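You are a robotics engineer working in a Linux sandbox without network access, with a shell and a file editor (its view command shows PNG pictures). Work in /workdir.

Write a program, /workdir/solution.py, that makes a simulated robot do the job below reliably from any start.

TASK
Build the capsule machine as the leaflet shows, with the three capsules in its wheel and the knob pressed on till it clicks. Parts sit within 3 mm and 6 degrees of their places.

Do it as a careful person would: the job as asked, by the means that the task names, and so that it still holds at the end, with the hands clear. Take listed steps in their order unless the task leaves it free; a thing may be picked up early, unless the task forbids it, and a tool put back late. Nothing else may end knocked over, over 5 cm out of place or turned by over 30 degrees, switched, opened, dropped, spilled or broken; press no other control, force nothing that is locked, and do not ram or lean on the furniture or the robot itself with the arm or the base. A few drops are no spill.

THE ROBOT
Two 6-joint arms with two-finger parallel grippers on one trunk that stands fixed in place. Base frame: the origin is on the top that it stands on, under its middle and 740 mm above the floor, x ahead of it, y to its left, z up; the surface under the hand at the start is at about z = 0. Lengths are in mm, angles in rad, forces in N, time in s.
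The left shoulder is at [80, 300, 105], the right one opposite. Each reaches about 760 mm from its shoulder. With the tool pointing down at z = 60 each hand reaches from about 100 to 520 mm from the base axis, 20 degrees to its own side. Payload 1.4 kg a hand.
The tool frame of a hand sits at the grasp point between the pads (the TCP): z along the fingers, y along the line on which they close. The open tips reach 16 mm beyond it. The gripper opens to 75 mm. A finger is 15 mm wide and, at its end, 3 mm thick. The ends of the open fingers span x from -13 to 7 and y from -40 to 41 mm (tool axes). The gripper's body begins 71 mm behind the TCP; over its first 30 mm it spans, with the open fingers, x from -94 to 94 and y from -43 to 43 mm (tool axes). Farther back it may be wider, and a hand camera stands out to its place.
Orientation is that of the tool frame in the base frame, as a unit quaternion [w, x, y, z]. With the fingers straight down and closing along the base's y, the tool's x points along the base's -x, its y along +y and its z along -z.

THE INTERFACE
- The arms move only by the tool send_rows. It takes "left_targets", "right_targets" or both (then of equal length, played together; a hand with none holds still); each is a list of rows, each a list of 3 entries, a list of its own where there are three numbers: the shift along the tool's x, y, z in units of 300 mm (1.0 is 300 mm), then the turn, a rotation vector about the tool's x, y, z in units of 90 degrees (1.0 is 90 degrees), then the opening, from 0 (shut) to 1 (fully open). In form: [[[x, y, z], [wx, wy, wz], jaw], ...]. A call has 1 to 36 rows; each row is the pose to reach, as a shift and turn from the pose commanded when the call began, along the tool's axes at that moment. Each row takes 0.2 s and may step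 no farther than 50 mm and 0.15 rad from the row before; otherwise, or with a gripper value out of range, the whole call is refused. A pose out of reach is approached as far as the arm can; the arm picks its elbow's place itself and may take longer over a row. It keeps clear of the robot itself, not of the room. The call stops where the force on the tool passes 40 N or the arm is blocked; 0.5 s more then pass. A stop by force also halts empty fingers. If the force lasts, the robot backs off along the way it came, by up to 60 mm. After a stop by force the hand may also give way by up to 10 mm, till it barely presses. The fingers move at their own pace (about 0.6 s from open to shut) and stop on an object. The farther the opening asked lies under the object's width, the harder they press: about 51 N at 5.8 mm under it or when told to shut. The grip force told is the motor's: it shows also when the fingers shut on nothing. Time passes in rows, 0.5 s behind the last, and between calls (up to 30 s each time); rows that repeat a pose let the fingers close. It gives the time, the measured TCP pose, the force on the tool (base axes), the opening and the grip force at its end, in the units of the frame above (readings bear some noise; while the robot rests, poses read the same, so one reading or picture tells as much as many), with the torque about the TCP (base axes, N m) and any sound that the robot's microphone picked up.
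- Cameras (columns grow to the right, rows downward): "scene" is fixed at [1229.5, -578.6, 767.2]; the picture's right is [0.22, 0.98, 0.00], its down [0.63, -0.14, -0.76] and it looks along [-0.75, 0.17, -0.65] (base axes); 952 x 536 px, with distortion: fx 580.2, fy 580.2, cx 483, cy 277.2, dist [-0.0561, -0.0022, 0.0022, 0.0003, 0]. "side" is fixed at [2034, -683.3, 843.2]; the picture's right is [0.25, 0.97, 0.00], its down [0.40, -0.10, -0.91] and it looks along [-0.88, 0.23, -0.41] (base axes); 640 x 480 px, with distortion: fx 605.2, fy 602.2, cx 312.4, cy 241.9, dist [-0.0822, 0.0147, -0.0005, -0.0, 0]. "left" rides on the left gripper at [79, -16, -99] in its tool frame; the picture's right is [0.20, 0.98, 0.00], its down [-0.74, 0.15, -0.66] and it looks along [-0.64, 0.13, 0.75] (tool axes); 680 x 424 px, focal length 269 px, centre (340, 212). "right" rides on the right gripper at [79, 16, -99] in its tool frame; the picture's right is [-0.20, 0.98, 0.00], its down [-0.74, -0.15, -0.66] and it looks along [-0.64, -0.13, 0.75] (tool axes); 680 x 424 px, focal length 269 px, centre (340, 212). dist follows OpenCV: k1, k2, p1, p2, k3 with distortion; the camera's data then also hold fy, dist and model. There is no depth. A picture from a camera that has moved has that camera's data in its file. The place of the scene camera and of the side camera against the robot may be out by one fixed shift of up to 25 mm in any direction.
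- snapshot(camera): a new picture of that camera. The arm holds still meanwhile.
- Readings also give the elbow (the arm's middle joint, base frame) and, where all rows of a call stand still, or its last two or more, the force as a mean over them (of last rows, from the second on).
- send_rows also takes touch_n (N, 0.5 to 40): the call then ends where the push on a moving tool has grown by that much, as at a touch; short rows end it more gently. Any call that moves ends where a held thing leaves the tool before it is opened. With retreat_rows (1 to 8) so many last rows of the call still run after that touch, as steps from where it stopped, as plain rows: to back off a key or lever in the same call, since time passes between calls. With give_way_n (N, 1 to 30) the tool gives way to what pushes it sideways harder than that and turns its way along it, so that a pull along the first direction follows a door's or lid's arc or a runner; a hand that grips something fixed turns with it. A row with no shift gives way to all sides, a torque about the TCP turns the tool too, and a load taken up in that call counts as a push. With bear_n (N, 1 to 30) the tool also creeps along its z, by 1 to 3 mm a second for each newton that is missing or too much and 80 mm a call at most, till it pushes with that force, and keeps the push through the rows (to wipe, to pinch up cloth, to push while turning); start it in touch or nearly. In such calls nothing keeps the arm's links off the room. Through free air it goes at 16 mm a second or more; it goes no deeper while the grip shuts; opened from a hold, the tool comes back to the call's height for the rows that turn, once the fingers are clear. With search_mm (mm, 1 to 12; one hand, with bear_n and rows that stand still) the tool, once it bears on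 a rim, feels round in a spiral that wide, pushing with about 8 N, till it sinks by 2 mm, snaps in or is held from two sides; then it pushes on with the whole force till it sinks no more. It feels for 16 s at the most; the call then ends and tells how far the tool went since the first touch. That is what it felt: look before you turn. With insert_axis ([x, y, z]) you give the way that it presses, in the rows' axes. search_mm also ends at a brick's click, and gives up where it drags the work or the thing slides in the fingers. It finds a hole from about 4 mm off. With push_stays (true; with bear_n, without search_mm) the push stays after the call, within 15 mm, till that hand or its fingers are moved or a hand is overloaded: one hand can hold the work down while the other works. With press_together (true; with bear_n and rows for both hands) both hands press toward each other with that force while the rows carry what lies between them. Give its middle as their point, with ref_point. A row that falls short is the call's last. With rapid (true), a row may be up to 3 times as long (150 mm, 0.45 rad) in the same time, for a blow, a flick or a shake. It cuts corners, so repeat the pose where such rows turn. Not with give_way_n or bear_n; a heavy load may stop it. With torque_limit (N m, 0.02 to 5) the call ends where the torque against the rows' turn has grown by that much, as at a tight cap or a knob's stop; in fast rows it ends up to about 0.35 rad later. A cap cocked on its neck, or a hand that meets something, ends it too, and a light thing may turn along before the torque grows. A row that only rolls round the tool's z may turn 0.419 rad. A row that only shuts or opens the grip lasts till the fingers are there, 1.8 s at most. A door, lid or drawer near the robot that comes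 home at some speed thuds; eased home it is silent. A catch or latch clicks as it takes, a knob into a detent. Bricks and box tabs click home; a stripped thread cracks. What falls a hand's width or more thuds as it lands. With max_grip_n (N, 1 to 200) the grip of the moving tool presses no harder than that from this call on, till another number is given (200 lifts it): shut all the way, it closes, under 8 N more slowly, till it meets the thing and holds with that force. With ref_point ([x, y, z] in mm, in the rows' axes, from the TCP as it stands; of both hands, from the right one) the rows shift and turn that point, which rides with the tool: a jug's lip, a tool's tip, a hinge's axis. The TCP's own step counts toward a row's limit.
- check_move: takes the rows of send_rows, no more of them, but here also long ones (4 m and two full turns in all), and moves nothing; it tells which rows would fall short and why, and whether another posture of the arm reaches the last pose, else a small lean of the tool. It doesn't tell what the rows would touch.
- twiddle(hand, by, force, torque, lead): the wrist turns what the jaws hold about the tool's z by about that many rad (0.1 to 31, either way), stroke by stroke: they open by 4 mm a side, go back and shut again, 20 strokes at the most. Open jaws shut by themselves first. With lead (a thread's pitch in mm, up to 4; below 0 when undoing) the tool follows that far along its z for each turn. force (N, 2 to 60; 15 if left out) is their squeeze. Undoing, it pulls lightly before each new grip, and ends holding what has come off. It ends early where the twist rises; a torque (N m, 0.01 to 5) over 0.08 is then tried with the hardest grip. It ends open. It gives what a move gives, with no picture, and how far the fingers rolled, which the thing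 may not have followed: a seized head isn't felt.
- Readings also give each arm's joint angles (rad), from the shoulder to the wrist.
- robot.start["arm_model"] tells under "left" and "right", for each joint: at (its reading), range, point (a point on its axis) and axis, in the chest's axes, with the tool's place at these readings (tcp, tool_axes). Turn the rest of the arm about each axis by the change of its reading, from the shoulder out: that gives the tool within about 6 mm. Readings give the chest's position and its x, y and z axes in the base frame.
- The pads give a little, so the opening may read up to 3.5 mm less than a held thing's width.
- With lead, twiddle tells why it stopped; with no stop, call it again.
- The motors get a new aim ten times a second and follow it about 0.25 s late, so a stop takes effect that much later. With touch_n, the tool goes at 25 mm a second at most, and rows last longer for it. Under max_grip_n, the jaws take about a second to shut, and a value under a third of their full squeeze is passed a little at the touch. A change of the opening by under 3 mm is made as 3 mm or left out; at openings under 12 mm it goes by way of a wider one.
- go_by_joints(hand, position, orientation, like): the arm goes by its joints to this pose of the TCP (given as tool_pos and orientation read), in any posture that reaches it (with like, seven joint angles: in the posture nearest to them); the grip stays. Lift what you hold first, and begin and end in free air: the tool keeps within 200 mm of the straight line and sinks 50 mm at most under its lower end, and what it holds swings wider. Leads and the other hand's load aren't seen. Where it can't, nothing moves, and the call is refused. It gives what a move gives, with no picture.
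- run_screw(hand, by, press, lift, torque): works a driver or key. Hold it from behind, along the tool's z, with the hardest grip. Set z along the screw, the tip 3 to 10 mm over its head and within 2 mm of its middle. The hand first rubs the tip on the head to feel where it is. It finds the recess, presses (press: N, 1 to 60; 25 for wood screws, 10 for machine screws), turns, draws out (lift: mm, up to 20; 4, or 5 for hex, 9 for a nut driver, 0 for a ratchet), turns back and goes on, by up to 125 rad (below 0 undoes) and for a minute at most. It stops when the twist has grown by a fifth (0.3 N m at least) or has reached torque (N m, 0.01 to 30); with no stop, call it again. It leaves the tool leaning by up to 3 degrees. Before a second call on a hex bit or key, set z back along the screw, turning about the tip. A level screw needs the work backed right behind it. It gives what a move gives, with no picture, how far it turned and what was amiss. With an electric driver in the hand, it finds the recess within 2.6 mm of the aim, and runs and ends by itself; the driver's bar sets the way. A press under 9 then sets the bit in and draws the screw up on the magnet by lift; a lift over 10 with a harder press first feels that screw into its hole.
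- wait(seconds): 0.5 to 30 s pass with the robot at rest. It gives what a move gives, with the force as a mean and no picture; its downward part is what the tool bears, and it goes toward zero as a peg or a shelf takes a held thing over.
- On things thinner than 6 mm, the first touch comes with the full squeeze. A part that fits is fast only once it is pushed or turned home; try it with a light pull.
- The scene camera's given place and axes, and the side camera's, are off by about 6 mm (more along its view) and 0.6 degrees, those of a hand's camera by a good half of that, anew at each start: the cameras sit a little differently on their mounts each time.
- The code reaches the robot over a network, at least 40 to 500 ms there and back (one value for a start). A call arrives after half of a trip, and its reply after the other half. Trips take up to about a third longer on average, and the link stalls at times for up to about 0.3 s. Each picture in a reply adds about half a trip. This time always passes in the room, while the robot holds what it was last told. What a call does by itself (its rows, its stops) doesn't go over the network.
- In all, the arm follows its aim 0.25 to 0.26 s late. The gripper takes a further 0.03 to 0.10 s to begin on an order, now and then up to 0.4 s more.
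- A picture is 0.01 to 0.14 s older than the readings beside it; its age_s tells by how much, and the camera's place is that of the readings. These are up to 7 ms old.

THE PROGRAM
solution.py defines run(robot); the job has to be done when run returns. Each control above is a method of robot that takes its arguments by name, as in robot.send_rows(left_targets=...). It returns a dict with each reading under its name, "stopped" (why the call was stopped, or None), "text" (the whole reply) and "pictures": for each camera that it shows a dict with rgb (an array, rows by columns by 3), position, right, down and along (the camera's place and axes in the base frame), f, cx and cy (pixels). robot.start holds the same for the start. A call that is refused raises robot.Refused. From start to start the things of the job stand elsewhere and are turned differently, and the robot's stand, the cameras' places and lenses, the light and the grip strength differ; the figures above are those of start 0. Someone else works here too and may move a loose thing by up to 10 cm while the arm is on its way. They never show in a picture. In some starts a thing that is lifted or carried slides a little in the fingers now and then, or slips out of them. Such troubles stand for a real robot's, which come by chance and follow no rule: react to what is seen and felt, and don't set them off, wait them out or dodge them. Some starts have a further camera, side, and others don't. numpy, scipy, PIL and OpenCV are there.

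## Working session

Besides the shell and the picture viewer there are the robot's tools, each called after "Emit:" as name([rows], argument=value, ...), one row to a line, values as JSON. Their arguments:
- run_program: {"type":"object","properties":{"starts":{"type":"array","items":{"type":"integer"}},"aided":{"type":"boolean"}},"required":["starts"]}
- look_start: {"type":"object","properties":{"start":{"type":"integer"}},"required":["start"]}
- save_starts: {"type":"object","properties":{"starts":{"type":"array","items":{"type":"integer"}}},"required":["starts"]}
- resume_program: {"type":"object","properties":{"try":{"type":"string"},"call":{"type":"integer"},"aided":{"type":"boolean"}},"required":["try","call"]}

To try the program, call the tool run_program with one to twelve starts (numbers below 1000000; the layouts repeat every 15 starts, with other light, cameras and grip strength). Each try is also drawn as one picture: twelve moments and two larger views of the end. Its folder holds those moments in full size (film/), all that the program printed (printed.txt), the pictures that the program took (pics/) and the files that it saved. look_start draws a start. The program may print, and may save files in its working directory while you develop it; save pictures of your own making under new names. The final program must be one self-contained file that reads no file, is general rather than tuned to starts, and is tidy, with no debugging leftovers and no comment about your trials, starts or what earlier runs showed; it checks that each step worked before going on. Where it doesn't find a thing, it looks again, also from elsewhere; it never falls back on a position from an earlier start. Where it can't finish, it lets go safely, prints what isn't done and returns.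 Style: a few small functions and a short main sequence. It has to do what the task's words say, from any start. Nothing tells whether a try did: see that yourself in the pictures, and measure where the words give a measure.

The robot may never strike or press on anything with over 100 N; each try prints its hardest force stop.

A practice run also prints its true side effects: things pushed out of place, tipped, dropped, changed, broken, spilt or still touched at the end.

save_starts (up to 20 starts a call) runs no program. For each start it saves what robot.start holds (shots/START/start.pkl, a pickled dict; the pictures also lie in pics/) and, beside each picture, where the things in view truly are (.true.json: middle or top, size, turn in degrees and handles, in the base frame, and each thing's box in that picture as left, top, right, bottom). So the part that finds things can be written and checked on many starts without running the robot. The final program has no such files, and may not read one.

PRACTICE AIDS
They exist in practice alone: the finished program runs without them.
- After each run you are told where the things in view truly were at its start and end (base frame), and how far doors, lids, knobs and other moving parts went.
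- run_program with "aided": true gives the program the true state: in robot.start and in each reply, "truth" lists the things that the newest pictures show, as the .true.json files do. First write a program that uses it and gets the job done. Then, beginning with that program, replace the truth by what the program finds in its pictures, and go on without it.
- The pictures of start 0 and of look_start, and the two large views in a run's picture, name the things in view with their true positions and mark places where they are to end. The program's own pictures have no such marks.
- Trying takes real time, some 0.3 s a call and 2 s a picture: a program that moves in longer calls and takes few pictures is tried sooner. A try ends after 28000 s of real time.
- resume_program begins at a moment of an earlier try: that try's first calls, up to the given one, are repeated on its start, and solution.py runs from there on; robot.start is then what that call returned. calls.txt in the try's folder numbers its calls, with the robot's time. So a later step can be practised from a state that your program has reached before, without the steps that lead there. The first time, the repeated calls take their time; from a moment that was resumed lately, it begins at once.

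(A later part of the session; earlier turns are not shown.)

View /workdir/tmp/a.png

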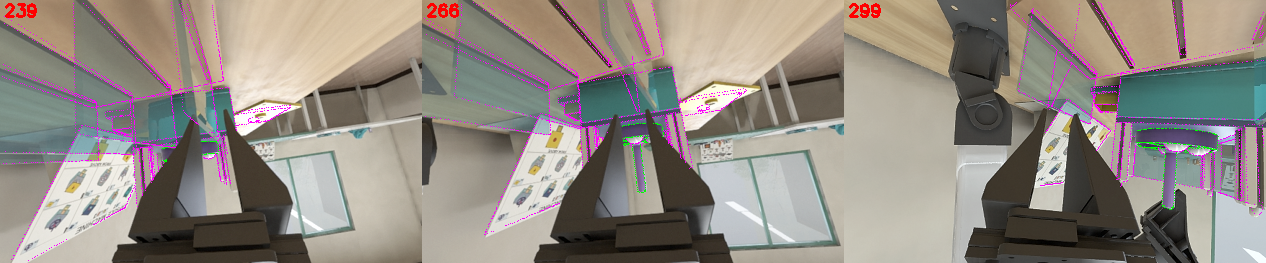

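```bash
cd /workdir && wc -l dev/src/* && cat dev/src/f_scene.py
```

```text
   96 dev/src/a_math.py
  167 dev/src/b_shapes.py
  101 dev/src/c_belief.py
  176 dev/src/d_arm.py
  249 dev/src/e_vision.py
  263 dev/src/f_scene.py
  280 dev/src/g_plan.py
   19 dev/src/h_design.py
  172 dev/src/i_motion.py
  230 dev/src/j_steps.py
   89 dev/src/k_run.py
 1842 total


# ---------------------------------------------------------------- the things on the table

TABLE, TABLE_HALF = about(Z, -44.5 * DEG, (295, -334, 0)), np.array([660, 365])
COUNTS = dict(mast=1, housing=1, deck=1, wheel=1, lid=1, leaflet=1, ramp=1, knob=1, cup=1, capsule=3, rack=1, post=4, pane=4)
PERIOD = dict(lid=90, wheel=90, post=90, rack=180, pane=180, knob=0, capsule=0)
LOOK_ALIKES = {kind: about(Z, yaws) for kind, yaws in dict(
    housing=QUARTERS, deck=QUARTERS, cup=QUARTERS, ramp=QUARTERS[::2], post=QUARTERS[:3] / 3, wheel=QUARTERS / 4).items()}
LOOK_ALIKES['rack'] = pose(mesh([0], [0, -50, 50], [0]))
GOOD = 0.5


def inside_table(points):
    """How far points lie inside the table's edges."""
    return (TABLE_HALF - np.abs(carry(inv(TABLE), points)[..., :2])).min(-1)


def table_grid(step, margin=0):
    half = TABLE_HALF - margin
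    spots = carry(TABLE, mesh(np.arange(-half[0], half[0], step), np.arange(-half[1], half[1], step), [0]))
    return spots[(spots[:, 0] > -170) & (norm(spots - [60, -300, 0], axis=1) < 900)]


def probes(group, colour, step):
    """Points of a group of shapes that show a colour."""
    pieces = [(solid, rim, T) for shape, T in group for solid, rim in zip(shape.solids, shape.rims)
              if solid.colour == colour]
    sizes = np.cumsum([np.sort(solid.half)[1:].prod() for solid, _, _ in pieces])
    inside = []
    for k in RANDOM.permutation(np.searchsorted(sizes, np.linspace(0, sizes[-1], 62)[1:-1])):
        solid, rim, T = pieces[k]
        point = rim[RANDOM.integers(len(rim)), :3]
        inset = step * (0.4 if len(solid.hulls) > 1 else RANDOM.uniform(0.1, 2))
        inside.append(carry(T, point + (solid.middle - point) * min(1, inset / norm(solid.middle - point)))[0])
    return np.array(inside)


class Scene:
    """All things, both arms and the latest views."""

    def __init__(self, start):
        self.belief = belief = Belief()
        self.arms = {hand: Arm(belief, hand) for hand in ('right', 'left')}
        self.bodies = [Body(belief, kind) for kind, count in COUNTS.items() for _ in range(count)]
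        self.housing, self.rack = self.all('housing')[0], self.all('rack')[0]
        self.table = Frame(belief)
        self.all('mast')[0].rest(pose(), 8, 0)
        for pane, y in zip(self.all('pane'), SLOTS):
            pane.put(self.rack, pose((0, y, 10)), spread([0.8, 0.4, 0.1], [1, 0.1, 0.3]))
            pane.found = True
        self.cameras = dict(scene=Frame(belief, None, camera_pose(start['pictures']['scene']), spread(14, 0.6)))
        for hand, arm in self.arms.items():
            arm.read(start)
            mount = inv(tool_reading(start, hand)) @ camera_pose(start['pictures'][hand])
            arm.eye.put(arm.tool, mount, spread(3, 0.35))
            self.cameras[hand] = arm.eye
        self.levels = {camera: [] for camera in self.cameras}
        self.views, self.spare, self.foreseen = [], [Frame(belief) for _ in range(8)], []

    def all(self, kind):
        return [b for b in self.bodies if b.kind == kind]

    def known(self):
        return [b for b in self.bodies if b.known]

    def obstacles(self, *skip):
        return [(b.shape, b.world) for b in self.known() if b not in skip] + self.foreseen

    def other(self, arm):
        return self.arms['left' if arm.hand == 'right' else 'right']

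    def doubt(self, arm):
        """How far a hand may be from where it is thought to be among the things."""
        return 1.5 * np.sqrt(np.trace(self.belief.doubt(self.housing, arm.tool)[:3, :3]))

    def unseen_height(self):
        """How high things may stand that have not been found yet."""
        return max([b.shape.height for b in self.bodies if not b.known], default=0)

    def group(self, body):
        return [body] + [b for b in self.bodies if b.found and b.parent is body]

    def new_view(self, camera, picture):
        frame = self.spare.pop() if self.spare else self.views.pop(0).frame
        frame.put(self.cameras[camera], np.eye(4), np.zeros(6))
        frame.attach(None)
        self.views.append(View(camera, picture, frame, self.arms.values(), self.levels[camera]))
        return self.views[-1]

    def match(self, view, body, shift=np.zeros(6), slid=0):
        group = self.group(body)
        others = view.hands + [(b.shape, b.seen_from(view.frame)) for b in self.known() if b not in group]
        return Match(view, [(b.shape, b.seen_from(body)) for b in group], others, body.seen_from(view.frame) @ up(-slid),
                     self.belief.doubt(view.frame, body) + np.diag(shift ** 2))

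    def play(self, body):
        """How far a thing may have shifted unnoticed."""
        if body.kind == 'pane' and body.parent is not self.rack:
            return spread([5, 0, 5], [0, 6, 0])
        return body.free * (spread(5, 6) if body.parent else spread([8, 8, 0], [0, 0, 6]))

    def fit(self, view, body):
        """Refine a thing's pose from a view; None if too little of it shows, else whether it is there."""
        match = self.match(view, body)
        if match.doubtful:
            shift, held = self.play(body), any(arm.held is body for arm in self.arms.values())
            luck = 0.5 * np.count_nonzero(shift) / match.count
            for slid in (0, 14, 28, 42) if held else (0,):
                again = self.match(view, body, shift, slid)
                if again.count > 0.7 * match.count and again.score - luck > max(match.score + 0.06, 0.6):
                    body.loosen(shift + spread(slid * Z, 0))
                    match = again
        if match.quality > GOOD:
            self.belief.observe(view.frame, body, match.pose, match.information, match.pull)
        return None if match.count < 20 else bool(match.quality > GOOD)

    def fit_fingers(self, view, arm):
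        first, second = arm.fingers
        group = [(first.shape, np.eye(4)), (second.shape, second.seen_from(first))]
        palm = [(SHAPES['palm'], arm.tool.seen_from(view.frame))]
        match = Match(view, group, palm, first.seen_from(arm.eye), self.belief.doubt(arm.eye, first))
        if match.quality > 0.3:
            self.belief.observe(arm.eye, first, match.pose, match.information, match.pull)
        view.hands = [(shape, first.seen_from(arm.eye) @ T) for shape, T in group] + palm + [
            entry for entry in view.hands if norm(entry[1][:3, 3]) > 160]

    def prominence(self, view, body):
        """About how many pixels across a thing shows."""
        corners = carry(body.seen_from(view.frame), body.shape.edges[::len(body.shape.edges) // 30, :3])
        return view.shows(corners).mean() ** 2 * body.shape.radius * view.focal[0] / norm(corners, axis=1).mean()

    def settle_view(self, view, skip=(), count=2):
        """Pin a view down by the largest things in it; an onlooker that disagrees is itself in error."""
        marks = [b for b in self.known() if b.parent is None and b.shape.colour in HUES and b not in skip]
        marks.sort(key=lambda b: -self.prominence(view, b))
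        onlooker = view.camera in self.arms and self.other(self.arms[view.camera]).held
        if onlooker and marks and self.match(view, marks[0]).doubtful:
            view.frame.loosen(spread(4, 2.5))
        for body in marks[:count + 2]:
            if count and self.prominence(view, body) > 8 and self.fit(view, body):
                count -= 1

    def evidence(self, view, body, colour):
        """+1 where a view shows the colour, -1 where it does not, 0 where something known is in the way."""
        tone = view.tone.copy()
        if colour == 'ivory':
            tone[..., 2] /= cv2.medianBlur(np.clip(100 * tone[..., 2], 60, 255).astype(np.uint8), 51) / 100
        image = (2 * likeness(tone, colour) - 1).astype(np.float32)
        if colour == 'ivory':
            image = cv2.dilate(image, np.ones((3, 3)))
        things = [(b.shape, b.seen_from(view.frame)) for b in self.known() if b.kind not in ('pane', 'rack')]
        hulls = [carry(T, s.corners) for shape, T in things + view.hands for s in shape.blocks]
        hulls += [ball[:3] + lathe([(ball[3], 0)], sides=12) for ball in view.balls]
        mask = np.zeros(image.shape, np.uint8)
        for points in hulls:
            if points[:, 2].min() > 5:
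                pixels = np.clip(np.rint(view.project(points)), -3000, 3000).astype(np.int32)
                cv2.fillConvexPoly(mask, cv2.convexHull(pixels), 1)
        image[cv2.dilate(mask, np.ones((3, 3), np.uint8)) > 0] = 0
        if colour not in HUES and body.kind != 'leaflet':
            T, pixels = inv(TABLE) @ view.frame.world, mesh(*map(np.arange, view.size[::-1]))[:, ::-1]
            rays = np.c_[(pixels - view.centre) / view.focal, np.ones(len(pixels))] @ T[:3, :3].T
            hits = T[:2, 3] + rays[:, :2] * T[2, 3] / np.maximum(-rays[:, 2:], 1e-3)
            image *= (np.abs(hits) < TABLE_HALF - 10).all(1).reshape(image.shape)
        return cv2.GaussianBlur(image, (0, 0), 1)

    def candidates(self, body, views):
        """The likeliest poses of a thing anywhere on the table."""
        colour = 'glass' if body is self.rack else body.shape.colour
        width = body.shape.bounds.half[0]
        step = np.clip(width / 6, 5, 24)
        inside = probes([(b.shape, b.seen_from(body)) for b in self.group(body)], colour, step)
        if body.kind == 'post':
            inside[:, 2] = 84
        around = lathe([(1.6 * width + 8, inside[:, 2].mean())], sides=12)
        images = [self.evidence(view, body, colour) for view in views]
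        if body.kind in ('leaflet', 'post'):
            images = [cv2.morphologyEx(image, cv2.MORPH_CLOSE, np.ones((int(4 + width / 8),) * 2)) for image in images]

        def seen(points):
            for view, image in zip(views, images):
                local = carry(inv(view.frame.world), points)
                yield sample(image, view.project(local)) * view.shows(local), unit(local)

        def cost(places, count=60):
            poses, votes = about(Z, places[:, 2], places * [1, 1, 0]), []
            rings = seen(carry(poses, around)) if width < 30 else [(np.zeros((1, 1)), None)] * len(views)
            for (shown, rays), (ring, _) in zip(seen(carry(poses, inside[:count])), rings):
                rays = rays - rays.mean(1, keepdims=True)
                size = norm(np.cross(rays[:, 1:], rays[:, :-1]), axis=2).mean(1) ** 0.25
                votes.append(size * (np.maximum(shown.mean(1), -0.4) - 2 * np.maximum((ring > 0).mean(1) - 0.35, 0)))
            return 0.7 * np.max(votes, 0) - np.sum(votes, 0)

        spots = table_grid(step)
        spots = spots[gaps(spots + 5 * Z, 0.7 * body.shape.bounds.half[:2].min(), self.obstacles()) > 0]
        spots = spots[np.max([e.max(1) for e, _ in seen(spots[:, None] + inside[:4 if width < 30 else 16])], 0) > 0]
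        yaws = np.arange(0, PERIOD.get(body.kind, 360) or 1, np.clip(1200 / width, 10, 90)) * DEG
        places = (spots[:, None] + np.outer(yaws, Z)).reshape(-1, 3)
        if len(places):
            costs = np.concatenate([cost(part, 20) for part in np.array_split(places, 1 + len(places) // 3000)])
            places = places[np.argsort(costs)[:1500]]
        for _ in range(5):
            if len(places):
                best = evolve(cost, places, [step, step, 0.2], 8, 64)
                places = places[norm(places[:, :2] - best[:2], axis=1) > min(width + 8, 40)]
                if cost(best[None])[0] < 0:
                    yield about(Z, best[2], best * [1, 1, 0])

    def best_match(self, view, body, poses, sigma):
        matches = []
        for T in poses:
            body.put(None, T, sigma)
            matches.append(self.match(view, body))
        enough = np.clip(self.prominence(view, body), 20, 80)
        return max([m for m in matches if m.count >= enough and m.score > GOOD], key=lambda m: m.score, default=None)

    def accept(self, body, match, shift=40, turn=20):
        """Take a thing to stand on the table where a match has found it."""
        body.rest(match.view.frame.world @ match.pose, shift, turn)
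        self.belief.observe(match.view.frame, body, match.pose, match.information, match.pull)

    def find(self, body, views):
        """Search the whole table for a thing."""
        body.found = False
        reach = np.clip(body.shape.bounds.half[0] / 10, 4, 15)
        sigma = body.free * spread([reach, reach, 1.5], [0.4, 0.4, 8])
        for T in self.candidates(body, views):
            body.put(None, T, sigma)
            ranked = sorted(views, key=lambda v: -self.prominence(v, body))[:3]
            alikes = T @ LOOK_ALIKES.get(body.kind, up([0]))
            matches = [m for m in (self.best_match(view, body, alikes, sigma) for view in ranked) if m]
            if sum(m.score for m in matches) > 0.64 + 0.1 * len(matches[1:]):
                best = max(matches, key=lambda m: m.score + 0.1 * np.log(self.prominence(m.view, body) + 1))
                self.accept(body, best)
                for match in matches:
                    if match is not best:
                        self.fit(match.view, body)
                return True
        return False

    def review(self, view, body):
        """Fit a thing on the table afresh in a close view, in case it has shifted or was mistaken."""
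        last, sigma = body.world, body.free * spread([5, 5, 0], [0, 0, 8])
        same = self.best_match(view, body, [last], sigma * (np.r_[1, 1, 1, 1, 1, 0.3] if body.kind == 'wheel' else 1))
        other = self.best_match(view, body, last @ LOOK_ALIKES.get(body.kind, up([0]))[1:], sigma)
        match = other if other and (not same or other.score > same.score + 0.01 + 4 / other.count) else same
        body.rest(last, 3, 3)
        if match:
            self.accept(body, match, 10, 6)
        return bool(match)

    def follow_up(self, view, body):
        """Make sure that a loose thing is where it was, else look for it in this view."""
        if self.fit(view, body) is False:
            last = body.world
            if not self.find(body, [view]):
                body.rest(last, 3, 3)


def tool_reading(reply, hand):
    return pose(reply[hand + '_tool_pos'],
                Rotation.from_quat(np.roll(reply[hand + '_orientation'], -1)).as_rotvec())
```

```bash
cd /workdir && cat dev/src/j_steps.py dev/src/k_run.py
```

```text
# ---------------------------------------------------------------- finding

LOOKOUTS = [('right', 330, 130), ('right', 0, 150), ('right', -300, 30), ('left', -300, 200), ('left', -330, 40),
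            ('left', -90, 220)]


def search(scene, views):
    """Look for everything that is missing; tell whether all is known."""
    fixed = [view for view in views if view.camera == 'scene']
    for kind in COUNTS:
        for body in scene.all(kind):
            if not (body.found or scene.find(body, views)
                    or kind not in ('post', 'pane') and len(views) > 1 and scene.find(body, fixed)):
                break
    return all(body.known for body in scene.bodies)


def look_round(rig, at_least):
    """Look at the table from one place after another till every thing is found."""
    scene, views = rig.scene, []
    for k, (hand, x, y) in enumerate(LOOKOUTS * 3):
        if k % len(LOOKOUTS) == 0:
            for arm in scene.arms.values() if k else []:
                rig.park(arm)
            views.append(rig.look('scene'))
        if k >= at_least and search(scene, views[-7:]):
            return
        arm, again = scene.arms[hand], k >= len(LOOKOUTS)
        target = carry(TABLE, np.array([x, y, 30]) + again * RANDOM.uniform(-70, 70, 3) * [1, 1, 0])[0]
        rig.park(scene.other(arm))
        views.append(rig.look(rig.aim(arm, target, 260 + max(scene.unseen_height(), 120), 70, RANDOM.uniform(0, 7) if again else None)))
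    if not search(scene, views[-7:]):
        raise Trouble('not found: ' + ', '.join(b.kind for b in scene.bodies if not b.found))


def survey(rig):
    scene = rig.scene
    view = scene.new_view('scene', rig.robot.start['pictures']['scene'])
    for body in 3 * [scene.all(kind)[0] for kind in ('housing', 'deck', 'wheel', 'lid', 'leaflet')]:
        if not body.found:
            scene.find(body, [view])
    for arm in scene.arms.values():
        rig.follow(arm, np.linspace(arm.q, np.r_[arm.q[0], -0.45, 1, 1.3, arm.q[4:]], 30))
    look_round(rig, len(LOOKOUTS))


# ---------------------------------------------------------------- taking and placing

def grasp(rig, arm, body, grip):
    """Shut the fingers on a thing; the pads centre it and square it."""
    pinch = PINCHES[body.kind]
    rig.jaws(arm, 0, max_grip_n=pinch.force)
    if not -5 < arm.opening - pinch.width < 2.5:
        reading = arm.opening
        rig.jaws(arm, pinch.opening)
        raise Trouble(f'no grip on the {body.kind}: the fingers read {reading:.0f} mm')
    body.attach(arm.tool)
    body.loosen(body.free * spread(1, 1.5))
    arm.held, body.seat = body, None
    across, pad = grip[:3, 1], carry(grip, pinch.pad * Z)[0]
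    rows = np.array([np.r_[across, np.cross(pad, across)] / 0.5, np.r_[0, 0, 0, np.cross(Z, across)] / DEG,
                     np.r_[0, 0, 0, Z] / DEG * (len(pinch.yaws) <= 4)])
    rig.scene.belief.observe(arm.tool, body, inv(grip), rows.T @ rows, np.zeros(6))


def pick(rig, arm, body, grip):
    """Come down on a thing under the hand's own camera, take it and lift it."""
    planned, height = body.world, stand_off(body.shape, body.world, grip)
    rig.jaws(arm, PINCHES[body.kind].opening)
    rig.approach(arm, planned @ grip, height)
    for k, level in enumerate((height - 14, min(height / 3, 14), 0)):
        check = rig.scene.fit if k or body.parent else rig.scene.review
        if check(rig.look(arm.hand, [body]), body) is False:
            body.found = False
            raise Trouble(f'the {body.kind} is not where it was')
        turns = symmetries(body.kind)
        body.turn(turns[norm(twist(inv(planned) @ body.world @ turns)[:, 3:], axis=1).argmin()])
        if norm(twist(inv(planned) @ body.world) * body.free / spread(14, 12)) > 1:
            raise Trouble(f'the {body.kind} has moved')
        rig.settle(arm, up(level) @ body.world @ grip, 2 if level else 1.2)
    rig.sees(arm.hand, body)
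    rig.settle(arm, body.world @ grip, 1.5)
    grasp(rig, arm, body, grip)
    rig.rise(arm, 45)
    body.loosen(body.free * spread(0.7, 1))
    rig.sees(arm.hand, body)


class Placing:
    """A held thing on its way down to a seat, watched by two cameras."""

    def __init__(self, rig, arm, seat, goal):
        self.rig, self.arm, self.body, self.seat, self.goal = rig, arm, arm.held, seat, goal
        self.drop = goal[2, 3] - seat.place[2, 3]
        self.mouth, self.aside = max(seat.entry - self.drop, 0), np.zeros(2)
        self.cameras, self.watched, self.clicks = [arm.hand], [self.body], rig.clicks

    def tool(self, height):
        """The pose of the tool that holds the thing this far above its goal."""
        return self.seat.frame.world @ self.goal @ pose((*self.aside, height)) @ inv(self.body.local)

    def offset(self):
        return twist(inv(self.goal @ pose((*self.aside, 0))) @ self.body.seen_from(self.seat.frame))

    def height(self):
        return self.offset()[2]

    def miss(self):
        """How far the thing's foot is from lying straight above its goal."""
        return norm(self.offset() * [1, 1, 0, 20, 20, self.body.shape.bounds.half[0] * self.body.free[5]])

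    def watch(self):
        self.body.loosen(self.body.free * spread(0.3, 0.4))
        for camera in self.cameras:
            self.rig.sees(camera, *self.watched)

    def hover(self):
        rig, scene = self.rig, self.rig.scene
        rig.approach(self.arm, self.tool(0), self.mouth + 16)
        if self.seat.frame in (scene.housing, scene.rack):
            target = carry(self.seat.frame.world @ self.goal, 0.7 * self.mouth * Z)[0]
            steep = self.body.kind in ('ramp', 'capsule')
            self.cameras.append(rig.aim(scene.other(self.arm), target, 210, 50 if steep else 25))
        elif self.body.kind == 'wheel':
            self.cameras.append('scene')
        self.body.loosen(self.body.free * spread(1, 1.5))

    def align(self):
        """Bring the thing just above the mouth of its seat."""
        for _ in range(4):
            self.watch()
            if self.miss() < 1.5 and self.height() < self.mouth + 11:
                break
            if self.height() > self.mouth + 24:
                self.rig.settle(self.arm, self.tool(self.height()), 1.2)
            self.rig.settle(self.arm, self.tool(self.mouth + 8), 1.2)
        for height in (5, 3, 1.5, 1.5, 1.5):
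            if self.height() > self.mouth + 2.5 or self.miss() > 0.8:
                self.rig.glide(self.arm, self.tool(self.mouth + height))

    def lower(self, height, push=0):
        path = self.arm.solve(between(self.arm.tool.world, self.tool(height)))
        self.rig.follow(self.arm, path, 5, False, push)

    def sink(self):
        """Go down in steps till the thing is home or bears on something."""
        height, push = self.height(), 0
        while height > (4 if self.drop else 0.3) and push < (3 if height < 2.5 else 9):
            self.lower(max(height - (5 if height > self.mouth - 5 else 12), -2), push)
            before, height = height, self.height()
            push += 2.5 * (before - height < 1.5)

    def press(self):
        """Push harder and harder, once more after the click; tell whether it came."""
        for push in range(8, 50, 3):
            clicked = self.rig.clicks > self.clicks
            self.lower(max(self.height() - 1, -3), push)
            if clicked or norm(self.arm.force) > 35:
                break
        return self.rig.clicks > self.clicks

    def insert(self):
        scene, felt = self.rig.scene, 0
        home = 12 if self.seat.frame is scene.table else 7 if self.drop else 4 if self.mouth > 40 else 1.8
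        for self.aside in [(0, 0), (0, 0), (1.2, 0), (-1.2, 0), (0, 1.2), (0, -1.2)]:
            self.align()
            self.sink()
            felt += self.height() < home + 1
            self.watch()
            if self.body.kind == 'knob' and self.seat.frame is scene.housing:
                if self.height() < self.mouth - 2 and self.press():
                    return
            elif self.height() < home or felt == 2:
                return
            self.rig.rise(self.arm, self.mouth + 9 - self.height())
        raise Trouble(f'the {self.body.kind} does not go in')

    def release(self):
        rig, arm, body, seat = self.rig, self.arm, self.body, self.seat
        rig.glide(arm, arm.tool.world, free=False)
        rig.jaws(arm, PINCHES[body.kind].width + 11)
        arm.held, resting = None, up(-self.drop) @ self.goal
        if seat.frame is rig.scene.table:
            body.rest(body.world, 2, 2)
        else:
            body.put(seat.frame, resting, body.free * spread(0.5, 0.5))
            body.loosen(rig.scene.play(body) * (0.3 + self.drop / 40))
        rig.rise(arm, body.shape.height + 25 - (arm.tool.seen_from(body))[2, 3])
        if not shows(rig, arm, body, self.cameras):
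            body.found = False
            raise Trouble(f'the {body.kind} is not where it was put')
        if seat.frame is rig.scene.housing:
            if body.kind != 'knob' and not seated(body, seat):
                raise Trouble(f'the {body.kind} does not sit in its place')
            body.seat = seat


def shows(rig, arm, body, cameras):
    """Whether a thing is seen where it is thought to be, if need be from new sides."""
    others = (rig.aim(arm, body.world[:3, 3], 150 + body.shape.height, 60, heading) for heading in (0, 2, 4))
    return any(rig.sees(camera, body) for camera in itertools.chain(cameras, others))


def seated(body, seat):
    off = twist(inv(seat.place @ symmetries(body.kind)) @ body.local)
    lateral = dict(capsule=12, ramp=2.6).get(body.kind, 5)
    return ((norm(off[:, :2], axis=1) < lateral) & (np.abs(off[:, 2]) < 2.5)
            & (norm((off * body.free)[:, 3:], axis=1) < 5 * DEG)).any()


def place(rig, arm, seat, goal):
    placing = Placing(rig, arm, seat, goal)
    placing.hover()
    placing.insert()
    placing.release()


def rake(rig, arm, body, path):
    """Lower a pocket of the held wheel over a thing and draw it along the table."""
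    wheel, cover = arm.held, inv(body.world) @ path[0]
    placing = Placing(rig, arm, Seat('wheel', body, cover, body.shape.height - cover[2, 3]), cover)
    placing.watched.insert(0, body)
    body.fetches += 1
    placing.hover()
    placing.insert()
    body.rest(path[-1] @ inv(cover), 6, 10)
    rig.follow(arm, arm.solve(path @ inv(wheel.local)), 8, free=False)
    rig.rise(arm, 80)


# ---------------------------------------------------------------- the job

def take_stock(rig):
    """Check in the fixed camera that the loose things are where they were; find what is missing."""
    scene = rig.scene
    view = rig.look('scene')
    for body in scene.known():
        if body.parent is None and body.kind not in ('mast', 'rack', 'post'):
            scene.follow_up(view, body)
    if not all(body.known for body in scene.bodies):
        look_round(rig, 0)


def recover(rig):
    """Lift both hands clear after a mishap, and note what they have lost."""
    for arm in rig.scene.arms.values():
        if arm.held and arm.opening < 0.6 * PINCHES[arm.held.kind].width:
            arm.held.found, arm.held = False, None
        rig.rise(arm, 30)
        rig.lift_clear(arm)
    for arm in rig.scene.arms.values():
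        if not arm.held:
            with contextlib.suppress(Trouble):
                rig.park(arm)


def out_of_reach(scene, steps):
    """The things that have to be raked nearer, the farthest first, then those that may lie in their way."""
    loose = [b for b in scene.all('capsule') + scene.all('lid') if not b.seat and b.fetches < 3]
    loose.sort(key=lambda b: -norm(b.seen_from(scene.arms['right'].foot)[:2, 3]))
    far = [b for b in loose if awkward(scene, b, steps)]
    return far and far + [b for b in loose if b not in far and not b.fetches]


def fetch(rig, steps):
    """Make one move toward raking a thing into reach with the wheel; tell whether there was one."""
    arm, wheel = rig.scene.arms['right'], rig.scene.all('wheel')[0]
    for body in out_of_reach(rig.scene, steps):
        if plan := plan_rake(rig.scene, arm, wheel, body):
            rake(rig, arm, body, plan.goal) if arm.held else pick(rig, arm, wheel, plan.grip)
            return True
    return False


def empty_seats(scene, steps):
    """The empty seats of the first step that is not done."""
    filled = [id(body.seat) for body in scene.bodies]
    return next(filter(None, ([seat for seat in step if id(seat) not in filled] for step in steps)), [])


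def advance(rig, steps):
    """Make one move toward the finished machine."""
    scene = rig.scene
    take_stock(rig)
    seats, wheel = empty_seats(scene, steps), scene.all('wheel')[0]
    kind, idle = seats[0].kind, not any(arm.held for arm in scene.arms.values())
    if kind == 'capsule' and idle and wheel.fetches < 2 and out_of_reach(scene, steps):
        wheel.seat, wheel.fetches = None, wheel.fetches + 1
    elif not (kind == 'wheel' and fetch(rig, steps)):
        plan = plan_move(scene, [b for b in scene.all(kind) if not b.seat], seats)
        if not plan.arm.held:
            pick(rig, plan.arm, plan.body, plan.grip)
        place(rig, plan.arm, plan.seat, plan.goal)


def persevere(rig, task, *arguments):
    """Do a task, and begin it again after each mishap."""
    for _ in range(5):
        with contextlib.suppress(Trouble):
            return task(rig, *arguments)
        with contextlib.suppress(Trouble):
            recover(rig)
    return task(rig, *arguments)


def build(rig, steps):
    for _ in range(60):
        if empty_seats(rig.scene, steps):
            persevere(rig, advance, steps)


def run(robot):
    rig = Rig(robot)
    persevere(rig, survey)
    build(rig, leaflet_steps(rig.scene.housing))
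    for arm in rig.scene.arms.values():
        rig.park(arm)
```

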